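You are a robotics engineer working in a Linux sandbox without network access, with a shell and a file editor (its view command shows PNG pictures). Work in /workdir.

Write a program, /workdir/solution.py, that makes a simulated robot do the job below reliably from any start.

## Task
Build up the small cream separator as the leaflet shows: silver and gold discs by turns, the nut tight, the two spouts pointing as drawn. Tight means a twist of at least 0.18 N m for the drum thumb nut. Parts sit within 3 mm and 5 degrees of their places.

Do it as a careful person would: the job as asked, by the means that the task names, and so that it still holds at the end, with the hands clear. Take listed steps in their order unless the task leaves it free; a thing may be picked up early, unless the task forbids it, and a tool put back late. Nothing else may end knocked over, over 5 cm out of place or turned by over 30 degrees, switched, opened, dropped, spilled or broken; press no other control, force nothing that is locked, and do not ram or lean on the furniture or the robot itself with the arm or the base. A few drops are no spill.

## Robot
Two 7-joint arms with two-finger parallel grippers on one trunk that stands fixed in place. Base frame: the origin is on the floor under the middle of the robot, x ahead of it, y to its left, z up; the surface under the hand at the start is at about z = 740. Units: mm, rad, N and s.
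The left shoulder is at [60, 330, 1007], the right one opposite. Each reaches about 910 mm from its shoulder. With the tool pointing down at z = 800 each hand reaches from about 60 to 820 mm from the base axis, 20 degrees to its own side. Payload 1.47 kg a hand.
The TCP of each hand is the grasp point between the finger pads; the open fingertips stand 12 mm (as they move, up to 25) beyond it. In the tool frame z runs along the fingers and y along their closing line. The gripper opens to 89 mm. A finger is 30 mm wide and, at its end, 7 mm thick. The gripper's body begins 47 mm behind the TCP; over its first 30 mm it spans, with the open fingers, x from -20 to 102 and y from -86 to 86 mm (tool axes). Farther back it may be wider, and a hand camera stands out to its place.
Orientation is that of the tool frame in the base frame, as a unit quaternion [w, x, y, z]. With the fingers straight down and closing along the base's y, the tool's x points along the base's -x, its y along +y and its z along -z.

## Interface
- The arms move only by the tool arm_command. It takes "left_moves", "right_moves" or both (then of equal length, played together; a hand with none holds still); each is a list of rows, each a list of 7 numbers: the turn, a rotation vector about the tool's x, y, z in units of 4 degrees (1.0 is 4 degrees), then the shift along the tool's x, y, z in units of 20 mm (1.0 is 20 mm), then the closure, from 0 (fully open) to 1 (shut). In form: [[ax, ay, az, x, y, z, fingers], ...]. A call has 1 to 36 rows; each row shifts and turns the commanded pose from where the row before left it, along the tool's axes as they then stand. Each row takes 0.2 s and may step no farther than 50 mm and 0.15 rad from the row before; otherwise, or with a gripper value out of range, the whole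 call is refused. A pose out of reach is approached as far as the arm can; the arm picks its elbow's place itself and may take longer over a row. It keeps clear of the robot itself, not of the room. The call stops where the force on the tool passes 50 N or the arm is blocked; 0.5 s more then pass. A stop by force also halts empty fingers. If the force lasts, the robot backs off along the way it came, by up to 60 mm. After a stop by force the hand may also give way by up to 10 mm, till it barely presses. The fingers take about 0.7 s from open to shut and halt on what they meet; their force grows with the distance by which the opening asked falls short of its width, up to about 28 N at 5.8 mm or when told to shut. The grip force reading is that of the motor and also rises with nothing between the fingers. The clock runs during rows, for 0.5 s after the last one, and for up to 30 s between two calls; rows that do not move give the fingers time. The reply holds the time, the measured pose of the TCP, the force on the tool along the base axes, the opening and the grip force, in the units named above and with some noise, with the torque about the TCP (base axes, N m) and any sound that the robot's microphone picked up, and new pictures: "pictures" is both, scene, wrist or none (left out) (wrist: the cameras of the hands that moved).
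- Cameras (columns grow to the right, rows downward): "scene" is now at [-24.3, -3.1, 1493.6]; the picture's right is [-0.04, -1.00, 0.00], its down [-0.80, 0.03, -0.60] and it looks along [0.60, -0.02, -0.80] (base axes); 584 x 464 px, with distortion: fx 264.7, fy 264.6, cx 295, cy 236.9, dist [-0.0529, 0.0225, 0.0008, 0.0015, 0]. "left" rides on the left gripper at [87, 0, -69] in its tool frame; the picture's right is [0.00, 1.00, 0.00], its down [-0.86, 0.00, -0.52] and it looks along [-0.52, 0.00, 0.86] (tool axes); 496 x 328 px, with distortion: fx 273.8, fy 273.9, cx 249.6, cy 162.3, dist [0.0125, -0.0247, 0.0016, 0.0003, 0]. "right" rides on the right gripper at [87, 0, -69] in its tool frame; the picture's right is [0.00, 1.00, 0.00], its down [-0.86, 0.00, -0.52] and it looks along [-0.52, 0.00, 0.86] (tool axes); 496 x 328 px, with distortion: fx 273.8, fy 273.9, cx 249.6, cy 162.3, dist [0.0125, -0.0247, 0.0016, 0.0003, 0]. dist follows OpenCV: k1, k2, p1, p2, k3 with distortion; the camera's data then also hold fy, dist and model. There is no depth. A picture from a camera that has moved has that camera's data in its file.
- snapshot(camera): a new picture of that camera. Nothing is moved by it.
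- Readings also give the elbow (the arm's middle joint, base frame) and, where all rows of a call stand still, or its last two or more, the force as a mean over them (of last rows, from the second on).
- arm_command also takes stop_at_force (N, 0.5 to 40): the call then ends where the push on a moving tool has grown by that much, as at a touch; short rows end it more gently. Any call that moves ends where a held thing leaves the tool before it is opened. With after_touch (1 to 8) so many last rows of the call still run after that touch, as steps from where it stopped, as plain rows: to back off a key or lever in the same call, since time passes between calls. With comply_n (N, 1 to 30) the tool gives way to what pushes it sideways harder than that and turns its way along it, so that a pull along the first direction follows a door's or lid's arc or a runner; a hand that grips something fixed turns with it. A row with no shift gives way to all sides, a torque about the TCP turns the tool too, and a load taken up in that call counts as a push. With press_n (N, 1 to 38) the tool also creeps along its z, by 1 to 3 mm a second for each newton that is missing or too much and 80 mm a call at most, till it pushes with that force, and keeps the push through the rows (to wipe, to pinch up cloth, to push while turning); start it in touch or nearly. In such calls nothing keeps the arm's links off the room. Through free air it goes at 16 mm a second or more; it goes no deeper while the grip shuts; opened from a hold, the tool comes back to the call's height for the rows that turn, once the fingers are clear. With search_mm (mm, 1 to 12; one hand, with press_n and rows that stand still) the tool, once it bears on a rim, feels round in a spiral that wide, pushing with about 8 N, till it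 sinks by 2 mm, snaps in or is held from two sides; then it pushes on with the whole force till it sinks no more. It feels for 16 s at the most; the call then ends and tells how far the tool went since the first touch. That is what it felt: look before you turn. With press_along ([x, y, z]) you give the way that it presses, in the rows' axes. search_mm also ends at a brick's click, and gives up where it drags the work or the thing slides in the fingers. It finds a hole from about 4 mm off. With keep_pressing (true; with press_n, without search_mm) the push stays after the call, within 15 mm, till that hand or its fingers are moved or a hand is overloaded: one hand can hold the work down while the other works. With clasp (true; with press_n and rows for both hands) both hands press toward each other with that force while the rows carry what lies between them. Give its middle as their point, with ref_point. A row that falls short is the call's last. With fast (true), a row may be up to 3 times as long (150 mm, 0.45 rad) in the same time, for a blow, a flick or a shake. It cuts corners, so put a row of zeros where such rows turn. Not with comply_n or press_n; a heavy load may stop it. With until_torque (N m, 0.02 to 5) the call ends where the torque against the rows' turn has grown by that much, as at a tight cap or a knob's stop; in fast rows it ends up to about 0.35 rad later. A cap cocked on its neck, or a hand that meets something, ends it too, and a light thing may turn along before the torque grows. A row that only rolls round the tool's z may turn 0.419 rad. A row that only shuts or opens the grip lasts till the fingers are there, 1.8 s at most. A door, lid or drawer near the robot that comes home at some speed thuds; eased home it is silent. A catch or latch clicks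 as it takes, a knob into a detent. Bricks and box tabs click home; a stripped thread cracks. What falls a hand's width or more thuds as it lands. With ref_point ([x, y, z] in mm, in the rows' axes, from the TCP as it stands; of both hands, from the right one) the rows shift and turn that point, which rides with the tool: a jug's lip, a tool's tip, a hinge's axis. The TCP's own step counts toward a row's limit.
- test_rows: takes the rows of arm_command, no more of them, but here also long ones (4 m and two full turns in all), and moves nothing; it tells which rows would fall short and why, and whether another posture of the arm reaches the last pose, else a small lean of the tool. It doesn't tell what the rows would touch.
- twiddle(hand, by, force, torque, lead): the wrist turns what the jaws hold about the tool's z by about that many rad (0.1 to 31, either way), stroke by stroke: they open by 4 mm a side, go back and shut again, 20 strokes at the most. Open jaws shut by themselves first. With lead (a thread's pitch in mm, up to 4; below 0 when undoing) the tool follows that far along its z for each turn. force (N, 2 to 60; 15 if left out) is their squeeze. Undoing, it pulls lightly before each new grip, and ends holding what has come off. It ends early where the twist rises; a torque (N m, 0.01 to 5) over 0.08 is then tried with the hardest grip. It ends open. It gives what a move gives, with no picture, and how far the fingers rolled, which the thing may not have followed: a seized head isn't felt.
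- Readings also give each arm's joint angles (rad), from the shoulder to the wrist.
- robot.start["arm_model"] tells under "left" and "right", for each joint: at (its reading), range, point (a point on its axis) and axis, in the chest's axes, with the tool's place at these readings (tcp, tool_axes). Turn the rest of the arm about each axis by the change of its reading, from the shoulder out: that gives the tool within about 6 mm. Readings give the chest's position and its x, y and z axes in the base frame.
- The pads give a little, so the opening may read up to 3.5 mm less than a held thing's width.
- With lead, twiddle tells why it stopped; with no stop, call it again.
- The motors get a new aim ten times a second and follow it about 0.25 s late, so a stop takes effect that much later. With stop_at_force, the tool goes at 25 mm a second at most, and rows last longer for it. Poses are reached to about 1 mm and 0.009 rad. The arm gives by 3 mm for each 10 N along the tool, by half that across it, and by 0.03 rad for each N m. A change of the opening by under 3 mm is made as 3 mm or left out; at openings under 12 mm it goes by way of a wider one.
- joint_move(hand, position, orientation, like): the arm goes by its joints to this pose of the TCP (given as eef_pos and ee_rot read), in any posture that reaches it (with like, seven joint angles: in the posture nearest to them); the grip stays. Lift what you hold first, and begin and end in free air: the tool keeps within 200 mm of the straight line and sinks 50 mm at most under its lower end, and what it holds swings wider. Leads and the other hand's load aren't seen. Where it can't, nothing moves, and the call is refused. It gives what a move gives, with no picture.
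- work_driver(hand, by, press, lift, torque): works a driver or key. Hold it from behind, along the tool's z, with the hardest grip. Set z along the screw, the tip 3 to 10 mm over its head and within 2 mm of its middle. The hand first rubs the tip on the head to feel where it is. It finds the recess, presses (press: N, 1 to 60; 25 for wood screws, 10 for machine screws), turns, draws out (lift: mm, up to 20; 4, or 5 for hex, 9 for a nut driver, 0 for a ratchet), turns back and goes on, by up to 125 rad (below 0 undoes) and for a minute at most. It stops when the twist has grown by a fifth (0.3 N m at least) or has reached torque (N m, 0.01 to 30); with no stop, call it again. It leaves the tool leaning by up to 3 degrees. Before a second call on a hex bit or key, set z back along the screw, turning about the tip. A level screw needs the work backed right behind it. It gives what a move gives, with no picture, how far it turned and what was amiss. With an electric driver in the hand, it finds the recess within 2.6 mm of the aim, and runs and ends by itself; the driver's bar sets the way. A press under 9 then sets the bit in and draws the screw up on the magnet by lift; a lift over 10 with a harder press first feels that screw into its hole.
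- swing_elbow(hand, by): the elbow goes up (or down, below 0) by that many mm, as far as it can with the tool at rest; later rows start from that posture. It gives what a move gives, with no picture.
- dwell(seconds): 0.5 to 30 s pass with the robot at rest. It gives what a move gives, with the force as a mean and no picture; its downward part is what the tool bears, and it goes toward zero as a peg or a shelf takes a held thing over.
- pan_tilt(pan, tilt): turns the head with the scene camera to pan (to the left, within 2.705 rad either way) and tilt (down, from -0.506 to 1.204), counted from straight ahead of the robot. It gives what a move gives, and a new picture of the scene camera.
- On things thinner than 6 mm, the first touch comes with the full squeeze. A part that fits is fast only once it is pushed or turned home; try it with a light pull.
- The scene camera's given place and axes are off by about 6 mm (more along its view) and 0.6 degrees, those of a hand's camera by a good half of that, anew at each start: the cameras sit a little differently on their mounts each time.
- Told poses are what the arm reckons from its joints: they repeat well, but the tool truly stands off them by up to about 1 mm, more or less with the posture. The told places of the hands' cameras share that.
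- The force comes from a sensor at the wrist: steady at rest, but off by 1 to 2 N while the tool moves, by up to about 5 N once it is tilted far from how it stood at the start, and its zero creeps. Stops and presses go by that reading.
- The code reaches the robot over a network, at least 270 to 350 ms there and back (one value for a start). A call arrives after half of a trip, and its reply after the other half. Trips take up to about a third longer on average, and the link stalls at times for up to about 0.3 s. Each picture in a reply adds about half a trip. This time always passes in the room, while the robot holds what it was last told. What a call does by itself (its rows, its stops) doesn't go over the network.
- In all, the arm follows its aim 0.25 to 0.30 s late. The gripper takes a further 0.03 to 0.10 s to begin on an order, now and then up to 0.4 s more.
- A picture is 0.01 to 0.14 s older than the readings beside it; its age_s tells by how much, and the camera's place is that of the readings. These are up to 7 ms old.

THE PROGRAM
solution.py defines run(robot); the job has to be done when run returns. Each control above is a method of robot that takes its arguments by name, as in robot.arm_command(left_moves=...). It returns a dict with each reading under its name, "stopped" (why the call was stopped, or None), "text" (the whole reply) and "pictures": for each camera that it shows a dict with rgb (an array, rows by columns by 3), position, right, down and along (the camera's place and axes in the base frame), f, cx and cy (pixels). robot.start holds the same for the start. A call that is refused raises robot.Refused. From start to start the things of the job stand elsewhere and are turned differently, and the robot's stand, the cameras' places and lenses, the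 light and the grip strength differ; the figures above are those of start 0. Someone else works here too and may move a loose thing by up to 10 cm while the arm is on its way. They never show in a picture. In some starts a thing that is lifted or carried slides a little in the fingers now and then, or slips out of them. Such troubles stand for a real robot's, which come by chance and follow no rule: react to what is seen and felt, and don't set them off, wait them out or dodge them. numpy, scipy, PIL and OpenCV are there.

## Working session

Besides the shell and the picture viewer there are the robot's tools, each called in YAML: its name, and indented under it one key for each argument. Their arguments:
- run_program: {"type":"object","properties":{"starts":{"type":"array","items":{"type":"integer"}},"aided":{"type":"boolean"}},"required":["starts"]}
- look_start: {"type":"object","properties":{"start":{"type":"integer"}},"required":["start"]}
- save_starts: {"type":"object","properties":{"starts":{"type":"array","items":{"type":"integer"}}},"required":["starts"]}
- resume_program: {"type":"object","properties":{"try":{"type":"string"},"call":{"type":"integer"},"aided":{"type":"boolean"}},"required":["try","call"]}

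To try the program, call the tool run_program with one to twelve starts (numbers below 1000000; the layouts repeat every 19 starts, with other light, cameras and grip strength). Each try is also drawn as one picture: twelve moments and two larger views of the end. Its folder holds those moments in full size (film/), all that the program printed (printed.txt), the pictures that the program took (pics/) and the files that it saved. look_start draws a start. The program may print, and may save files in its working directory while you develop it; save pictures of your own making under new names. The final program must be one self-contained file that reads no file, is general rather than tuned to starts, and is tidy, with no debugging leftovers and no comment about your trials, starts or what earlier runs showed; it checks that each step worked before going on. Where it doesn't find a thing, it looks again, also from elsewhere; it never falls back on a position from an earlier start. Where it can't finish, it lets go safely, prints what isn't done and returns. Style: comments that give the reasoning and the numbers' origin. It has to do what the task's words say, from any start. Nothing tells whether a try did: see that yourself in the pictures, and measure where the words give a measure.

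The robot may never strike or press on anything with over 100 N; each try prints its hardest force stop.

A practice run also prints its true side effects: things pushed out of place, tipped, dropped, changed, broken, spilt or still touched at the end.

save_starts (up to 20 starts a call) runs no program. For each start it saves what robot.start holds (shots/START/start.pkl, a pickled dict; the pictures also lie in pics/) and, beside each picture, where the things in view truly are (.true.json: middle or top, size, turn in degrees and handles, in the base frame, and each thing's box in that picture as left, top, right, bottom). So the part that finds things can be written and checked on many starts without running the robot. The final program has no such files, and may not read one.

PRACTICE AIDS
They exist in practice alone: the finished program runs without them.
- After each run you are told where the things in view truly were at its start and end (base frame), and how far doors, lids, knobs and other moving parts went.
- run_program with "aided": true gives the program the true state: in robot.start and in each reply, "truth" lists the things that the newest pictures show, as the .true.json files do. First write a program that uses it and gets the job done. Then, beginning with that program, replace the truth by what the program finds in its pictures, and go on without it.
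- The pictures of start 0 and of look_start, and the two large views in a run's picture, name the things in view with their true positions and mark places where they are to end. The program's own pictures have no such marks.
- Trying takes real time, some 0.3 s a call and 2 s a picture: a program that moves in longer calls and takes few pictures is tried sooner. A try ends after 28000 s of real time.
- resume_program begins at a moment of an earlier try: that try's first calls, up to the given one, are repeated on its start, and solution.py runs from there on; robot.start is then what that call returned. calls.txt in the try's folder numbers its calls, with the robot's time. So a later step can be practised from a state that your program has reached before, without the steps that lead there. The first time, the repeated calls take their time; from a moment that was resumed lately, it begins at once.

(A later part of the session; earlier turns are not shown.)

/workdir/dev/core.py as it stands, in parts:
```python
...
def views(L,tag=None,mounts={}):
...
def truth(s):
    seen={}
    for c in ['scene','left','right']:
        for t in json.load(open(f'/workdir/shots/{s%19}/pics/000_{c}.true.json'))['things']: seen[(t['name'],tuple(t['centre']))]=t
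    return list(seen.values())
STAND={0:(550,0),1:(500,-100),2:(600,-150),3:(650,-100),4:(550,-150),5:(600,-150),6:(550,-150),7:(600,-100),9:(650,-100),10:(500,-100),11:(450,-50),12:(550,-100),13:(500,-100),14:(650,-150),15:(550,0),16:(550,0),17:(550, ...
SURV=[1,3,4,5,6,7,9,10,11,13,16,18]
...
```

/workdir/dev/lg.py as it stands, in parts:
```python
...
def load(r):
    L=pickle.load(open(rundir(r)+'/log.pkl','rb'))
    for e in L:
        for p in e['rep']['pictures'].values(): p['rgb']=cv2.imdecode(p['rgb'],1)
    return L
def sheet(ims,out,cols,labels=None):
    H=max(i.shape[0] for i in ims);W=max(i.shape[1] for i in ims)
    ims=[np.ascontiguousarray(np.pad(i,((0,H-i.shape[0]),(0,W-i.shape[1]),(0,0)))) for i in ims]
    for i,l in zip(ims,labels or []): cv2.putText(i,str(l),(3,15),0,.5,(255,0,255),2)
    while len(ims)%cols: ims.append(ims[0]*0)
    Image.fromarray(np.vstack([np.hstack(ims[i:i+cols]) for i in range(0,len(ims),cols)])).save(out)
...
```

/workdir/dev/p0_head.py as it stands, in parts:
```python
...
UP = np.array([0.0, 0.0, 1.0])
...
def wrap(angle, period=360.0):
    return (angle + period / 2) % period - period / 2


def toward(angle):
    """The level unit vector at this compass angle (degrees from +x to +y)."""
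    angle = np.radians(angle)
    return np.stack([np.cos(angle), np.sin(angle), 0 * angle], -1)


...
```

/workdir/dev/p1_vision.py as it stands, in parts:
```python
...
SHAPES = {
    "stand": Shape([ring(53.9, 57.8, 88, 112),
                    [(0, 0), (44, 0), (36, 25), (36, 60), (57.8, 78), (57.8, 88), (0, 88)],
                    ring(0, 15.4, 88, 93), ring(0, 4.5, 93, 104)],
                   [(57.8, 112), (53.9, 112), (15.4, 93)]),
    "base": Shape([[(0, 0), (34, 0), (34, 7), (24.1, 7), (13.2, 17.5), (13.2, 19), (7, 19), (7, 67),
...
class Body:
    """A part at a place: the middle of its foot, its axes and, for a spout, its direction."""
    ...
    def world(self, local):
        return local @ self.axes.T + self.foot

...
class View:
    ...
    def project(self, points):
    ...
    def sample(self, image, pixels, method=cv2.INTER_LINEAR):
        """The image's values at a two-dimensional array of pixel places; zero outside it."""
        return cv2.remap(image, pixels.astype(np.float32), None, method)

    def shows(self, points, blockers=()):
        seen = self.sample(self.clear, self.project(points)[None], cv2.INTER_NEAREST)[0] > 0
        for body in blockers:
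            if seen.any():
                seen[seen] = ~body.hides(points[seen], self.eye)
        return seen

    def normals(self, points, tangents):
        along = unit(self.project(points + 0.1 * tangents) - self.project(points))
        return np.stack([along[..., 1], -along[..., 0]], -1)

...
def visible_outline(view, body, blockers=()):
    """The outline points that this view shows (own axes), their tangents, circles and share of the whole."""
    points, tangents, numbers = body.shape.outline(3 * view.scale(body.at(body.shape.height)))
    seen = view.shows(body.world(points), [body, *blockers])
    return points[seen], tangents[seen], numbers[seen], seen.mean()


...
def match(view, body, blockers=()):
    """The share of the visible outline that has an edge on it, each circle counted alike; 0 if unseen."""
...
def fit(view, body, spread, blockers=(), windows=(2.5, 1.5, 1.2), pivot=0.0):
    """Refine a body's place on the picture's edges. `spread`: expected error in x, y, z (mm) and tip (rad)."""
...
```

View /workdir/tmp/a.png

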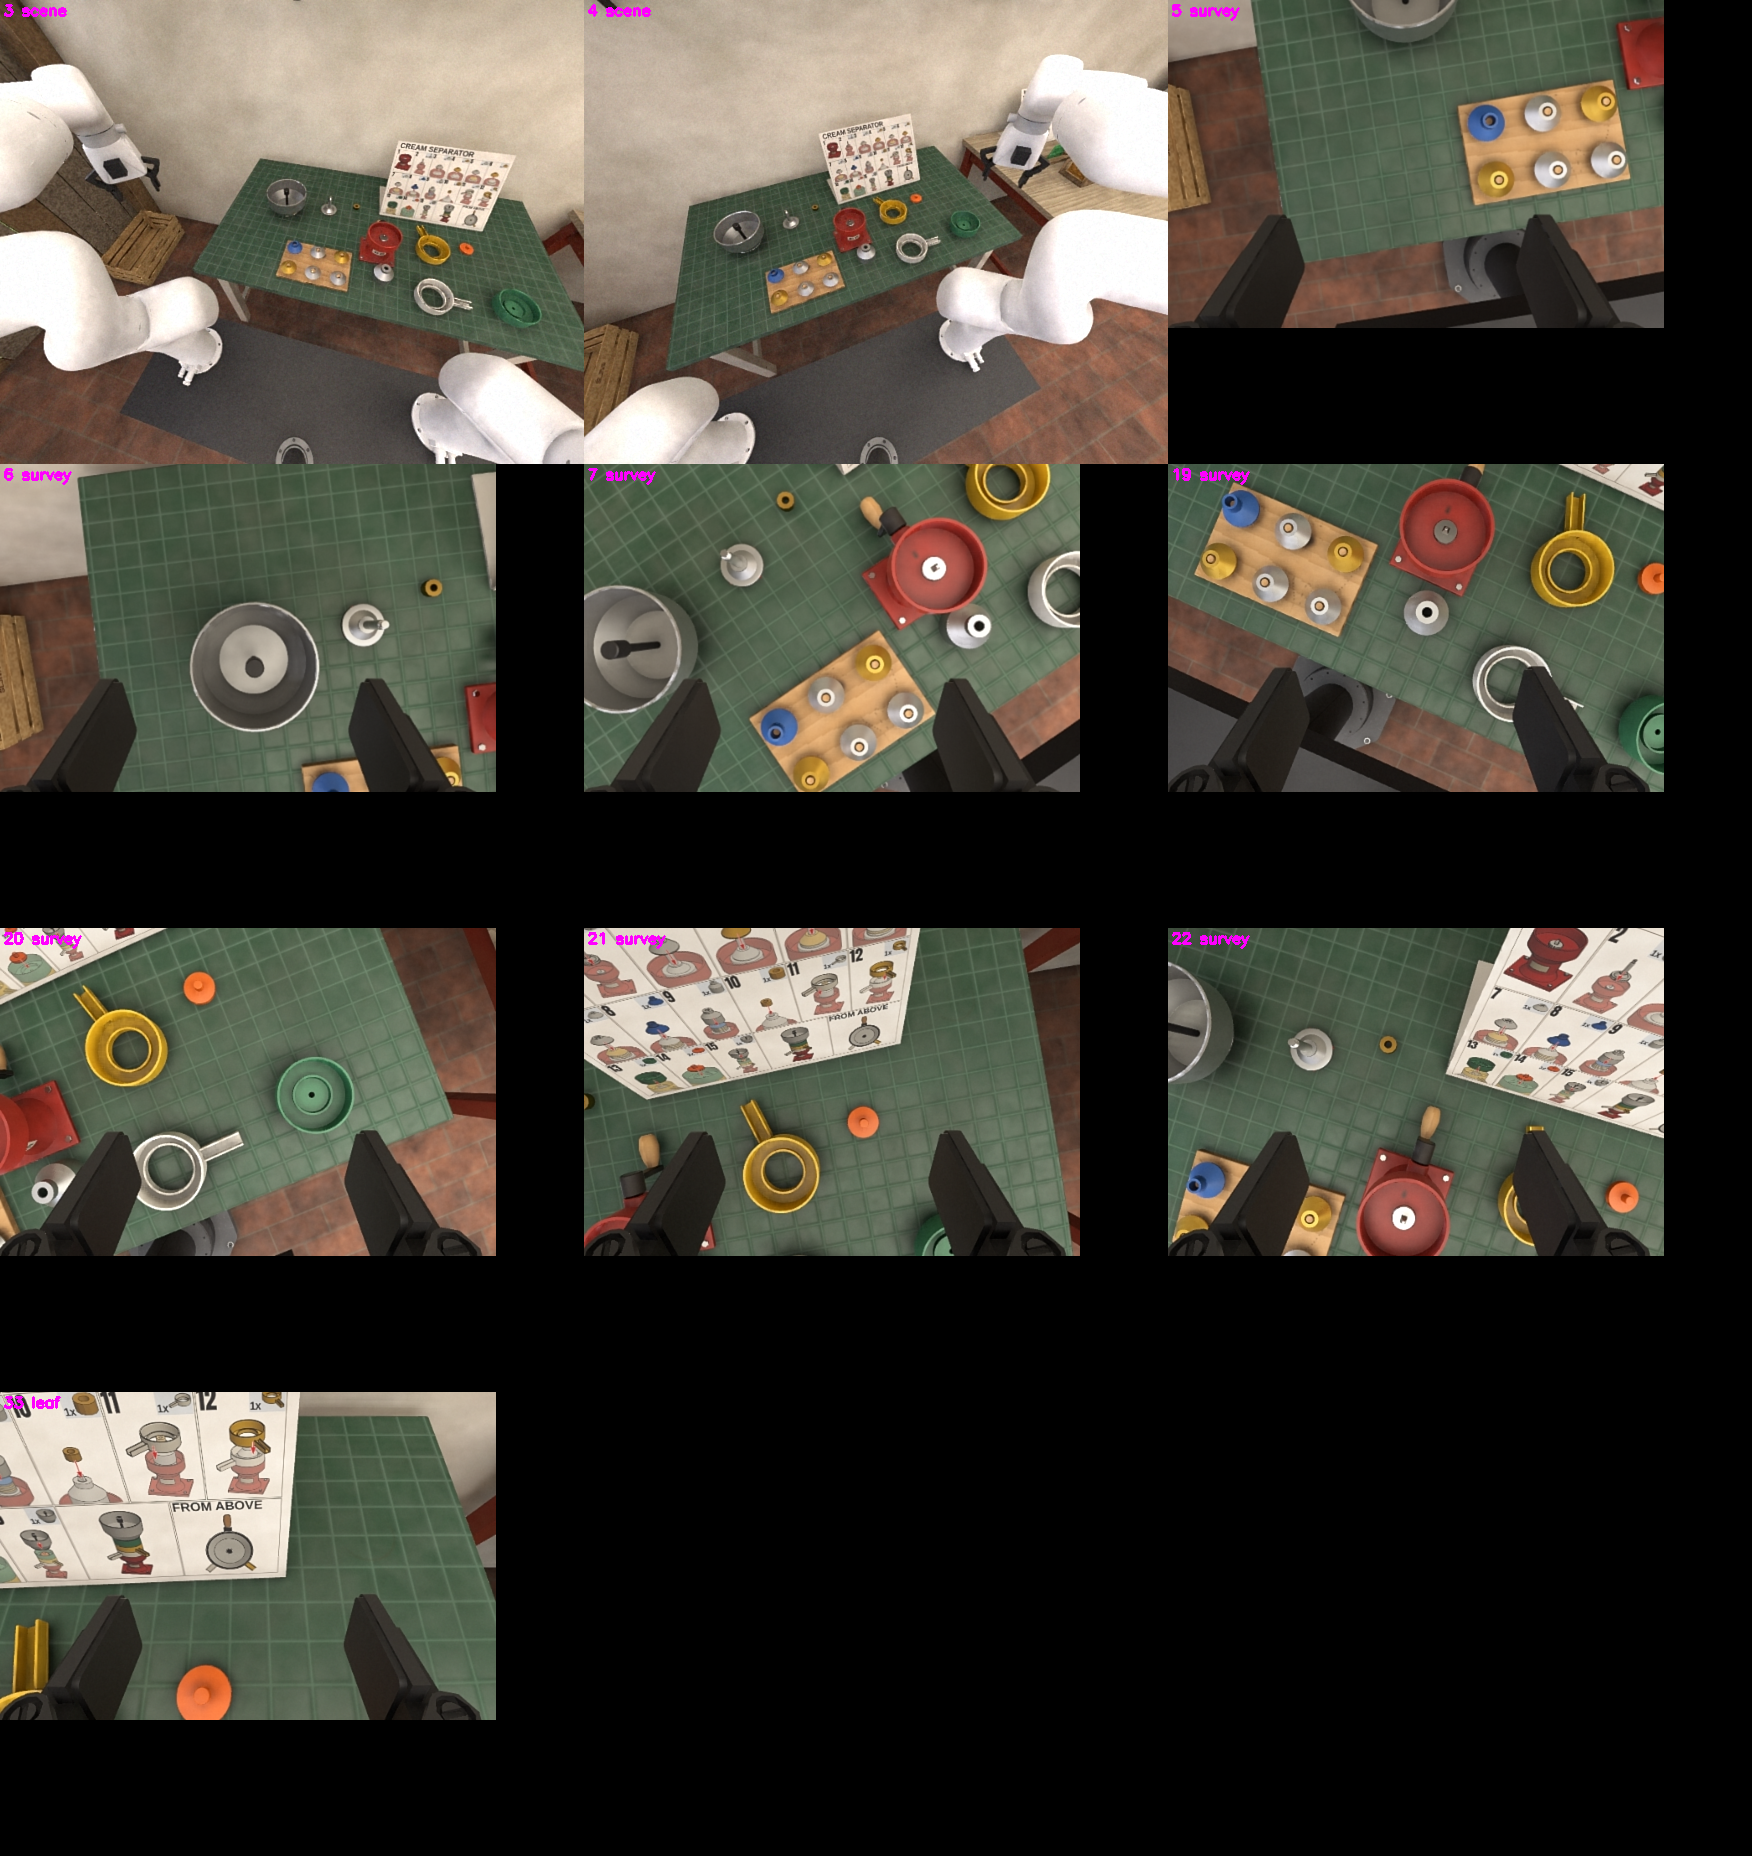

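```bash
cd /workdir/dev; cat >> core.py <<'EOF'
NAMES={'drum base':'base','cone disc':'silver','top disc':'top','drum hood':'hood','milk spout':'milk','cream spout':'cream','float chamber':'chamber','float':'float','milk tank':'tank','drum thumb nut':'nut'}
def true_bodies(s):
    out=[]
    for t in truth(s):
        if t['name'] in NAMES:
            k=NAMES[t['name']]; f=np.r_[t['centre'][:2],t['foot_top_z'][0]]
            if k in('milk','cream'): f=f-33*toward(t['yaw'])
            out.append(Body(k,f,yaw=t['yaw']))
    if s%19 in STAND: out.append(Body('stand',[*STAND[s%19],740],yaw=0))
    return out
EOF
cat > col1.py <<'EOF'
from core import *
M=pickle.load(open('mounts.pkl','rb'))
def skin(shape):
    radii=np.linspace(0,shape.radius-1.5,12)[2:]
    cols=shape.solid[:,np.round(radii/shape.CELL).astype(int)]
    tops=(cols*np.arange(len(cols))[:,None]).max(0)*shape.CELL
    keep=cols.any(0)
    return (radii[keep,None,None]*toward(np.arange(0,360,15.))+tops[keep,None,None]*UP).reshape(-1,3)
D={}
for s in SURV:
    L=load(f'7:{s}'); B=true_bodies(s)
    for v in views(L,'survey',{h:M[s,h] for h in('left','right')}):
        for b in B:
            if visible_outline(v,b,[o for o in B if o is not b and np.linalg.norm(o.foot-b.foot)<200])[3]<.5: continue
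            f=fit(v,b,[2,2,.5,1e-4,1e-4]); P=f.world(skin(f.shape)); P=P[v.shows(P,[f])]
            if len(P)<30: continue
            rgb=v.sample(v.rgb,v.project(P)[None])
            hsv=cv2.cvtColor(rgb/255,cv2.COLOR_RGB2HSV)[0]
            k=b.kind
            if k=='silver' and np.median(hsv[:,1])>.4: k='gold'
            D.setdefault(k,[]).append(np.r_[np.percentile(wrap(hsv[:,0]-120)+120,[15,50,85]),100*np.percentile(hsv[:,1],[15,50,85]),100*np.percentile(hsv[:,2],[15,50,85]),100*match(v,f),f.foot[:2]-b.foot[:2]])
        P=np.c_[np.random.uniform(400,800,3000),np.random.uniform(-500,300,3000),np.full(3000,740.)];P=P[v.shows(P)]
        hsv=cv2.cvtColor(v.sample(v.rgb,v.project(P)[None])/255,cv2.COLOR_RGB2HSV)[0]; hsv=hsv[(hsv[:,0]>75)&(hsv[:,0]<190)]
        D.setdefault('mat',[]).append(np.r_[np.percentile(hsv[:,0],[15,50,85]),100*np.percentile(hsv[:,1],[15,50,85]),100*np.percentile(hsv[:,2],[15,50,85]),0,0,0])
np.set_printoptions(precision=0)
for k,a in D.items():
    a=np.array(a); print(k,len(a)); print('  min',a.min(0),'\n  med',np.median(a,0),'\n  max',a.max(0))
EOF
python3 col1.py
```

```text
silver 101
  min [-28.  18.  30.   0.   4.  15.  42.  55.  65.  47.  -2.  -2.] 
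  med [32. 35. 48.  5. 15. 26. 55. 66. 88. 99.  0. -0.] 
  max [ 46.  76. 248.  18.  30.  39.  84.  99. 100. 100.   3.   3.]
gold 56
  min [34. 37. 38. 34. 61. 69. 45. 58. 72. 43. -2. -2.] 
  med [37. 40. 43. 63. 70. 77. 56. 68. 89. 98.  0.  0.] 
  max [ 41.  43.  59.  71.  77.  82.  76.  95. 100. 100.   2.   1.]
top 24
  min [215. 216. 218.  30.  47.  52.  38.  49.  57.  85.  -2.  -2.] 
  med [217. 218. 222.  39.  55.  60.  46.  58.  68.  99.   0.  -0.] 
  max [219. 221. 227.  50.  62.  67.  55.  75.  96. 100.   2.   1.]
nut 47
  min [28. 29. 30. 35. 38. 41. 33. 39. 42. 56. -2. -2.] 
  med [ 38.  39.  40.  60.  64.  66.  62.  70.  76. 100.  -0.  -0.] 
  max [ 54.  56.  60.  71.  74.  77.  89. 100. 100. 100.   2.   2.]
mat 84
  min [77. 82. 88. 12. 15. 19. 26. 30. 33.  0.  0.  0.] 
  med [ 95. 103. 110.  19.  22.  25.  33.  38.  43.   0.   0.   0.] 
  max [140. 146. 151.  25.  28.  30.  42.  48.  54.   0.   0.   0.]
base 38
  min [ 0. 29. 32.  0.  1.  4. 38. 46. 56. 69. -2. -2.] 
  med [34. 41. 56.  5. 11. 16. 55. 75. 90. 93. -0. -0.] 
  max [ 55. 220. 263.  15.  18.  26.  79.  94. 100. 100.   3.   2.]
tank 32
  min [-28.  -1.  32.   1.   2.   3.  27.  38.  44.  44.  -1.  -1.] 
  med [35. 39. 43. 12. 15. 17. 36. 50. 54. 67. -0. -0.] 
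  max [145. 262. 277.  22.  25.  26.  50.  70.  85.  93.   1.   1.]
cream 44
  min [34. 35. 40. 47. 54. 62. 38. 46. 65. 47. -1. -1.] 
  med [39. 40. 45. 63. 75. 81. 47. 60. 86. 60.  0.  0.] 
  max [42. 43. 50. 81. 89. 96. 57. 70. 99. 82.  1.  1.]
stand 32
  min [-2.  0.  2. 11. 43. 47. 42. 53. 58. 76. -3. -2.] 
  med [ 6.  7. 12. 33. 60. 65. 50. 62. 72. 93.  0. -0.] 
  max [ 8.  9. 27. 56. 71. 74. 64. 78. 87. 98.  2.  2.]
hood 33
  min [ 3. 29. 33.  0.  2.  9. 39. 51. 65. 85. -2. -3.] 
  med [30. 41. 55.  4. 10. 23. 51. 72. 89. 99.  0. -0.] 
  max [ 56. 190. 255.  20.  24.  30.  70.  98. 100. 100.   2.   2.]
milk 33
  min [23. 31. 35.  0.  1.  2. 40. 56. 71. 43. -2. -2.] 
  med [39. 44. 55.  7. 14. 20. 51. 75. 93. 93.  0. -0.] 
  max [ 54.  87. 157.  18.  24.  27.  67.  92. 100. 100.   2.   2.]
float 34
  min [17. 18. 19. 57. 63. 66. 72. 79. 85. 68. -4. -2.] 
  med [20. 20. 21. 68. 74. 80. 87. 94. 98. 91. -1.  0.] 
  max [ 21.  23.  24.  76.  81.  86.  97. 100. 100. 100.   1.   3.]
chamber 21
  min [100. 108. 113.  21.  25.  26.  28.  38.  42.  71.  -2.  -1.] 
  med [117. 124. 126.  26.  29.  31.  38.  51.  57.  87.  -0.   0.] 
  max [149. 150. 151.  33.  38.  41.  47.  62.  67.  97.   2.   2.]
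```

```bash
cd /workdir/dev; cat > rz.py <<'EOF'
from core import *
import sys
def rzmap(pairs,rmax,z0,z1,st=.25):
    R=np.arange(2,rmax,st); Z=np.arange(z0,z1,.5); A=np.arange(0,360,10.); acc=np.zeros((len(Z),len(R)))
    for v,b in pairs:
        P=b.world(R[None,:,None,None]*toward(A)+Z[:,None,None,None]*UP); T=toward(A+90)@b.axes.T
        n=v.normals(P,T); px=v.project(P).reshape(len(Z),-1,2); n=n.reshape(len(Z),-1,2)
        d=np.linalg.norm(v.sample(v.rgb,px+.5*n,cv2.INTER_CUBIC)-v.sample(v.rgb,px-.5*n,cv2.INTER_CUBIC),axis=2)*v.sample(v.clear,px,0)
        acc+=(d/(d+15)).reshape(len(Z),len(R),-1).mean(2)
    acc/=len(pairs)
    pk=(acc==ndimage.maximum_filter(acc,(9,5)))&(acc>.6*acc.max())
    print(sorted([(float(R[j]),float(Z[i]),round(float(acc[i,j]),2)) for i,j in zip(*np.nonzero(pk))],key=lambda t:-t[2])[:10])
    return cv2.applyColorMap(cv2.resize((acc[::-1]/acc.max()*255).astype(np.uint8),None,fx=2,fy=4),cv2.COLORMAP_TURBO)[...,::-1]
if __name__=='__main__':
    M=pickle.load(open('mounts.pkl','rb')); D={}
    for s in SURV:
        L=load(f'7:{s}'); B=true_bodies(s); mm={h:M[s,h] for h in('left','right')}
        for v in views(L,'survey',mm)+views(L,'cal',mm):
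            for b in B:
                if b.kind not in('cream','milk','chamber','tank','stand'): continue
                if visible_outline(v,b,[o for o in B if o is not b and np.linalg.norm(o.foot-b.foot)<200])[3]<.5: continue
                D.setdefault(b.kind,[]).append((v,fit(v,b,[2,2,.5,1e-4,1e-4])))
    ims=[]
    for k,p in D.items():
        print(k,len(p)); h=SHAPES[k].height; ims.append(rzmap(p[:90],SHAPES[k].radius+5,-3 if h<60 else h-45,h+8))
    sheet(ims,'/workdir/tmp/a.png',3,list(D))
EOF
python3 rz.py
```

```text
tank 32
[(83.0, 93.5, 0.65), (11.75, 106.5, 0.64), (78.75, 93.5, 0.62), (81.25, 89.0, 0.61), (12.0, 85.0, 0.53), (6.75, 62.5, 0.41)]
cream 103
[(31.75, 19.5, 0.73), (34.75, 20.0, 0.7), (30.75, 9.5, 0.66), (56.75, 38.0, 0.63), (53.75, 38.0, 0.61), (56.5, 6.0, 0.49)]
stand 200
[(14.75, 95.0, 0.85), (2.0, 105.0, 0.76), (4.5, 96.0, 0.7), (57.75, 112.0, 0.69), (53.75, 112.0, 0.66)]
milk 49
[(37.5, 20.0, 0.72), (41.0, 20.0, 0.68), (37.5, 8.0, 0.67), (36.75, 9.5, 0.67), (57.0, 38.0, 0.62), (53.25, 38.0, 0.58), (56.5, 6.5, 0.55), (54.75, 41.0, 0.55), (50.75, 29.5, 0.48), (53.75, -3.0, 0.47)]
chamber 21
[(4.25, 19.0, 0.86), (31.0, 27.0, 0.69), (57.0, 44.5, 0.65), (29.0, 22.0, 0.64), (53.5, 45.0, 0.64), (28.5, 14.0, 0.62), (27.75, 27.0, 0.62), (32.0, 22.0, 0.58), (55.75, 39.5, 0.56)]
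```

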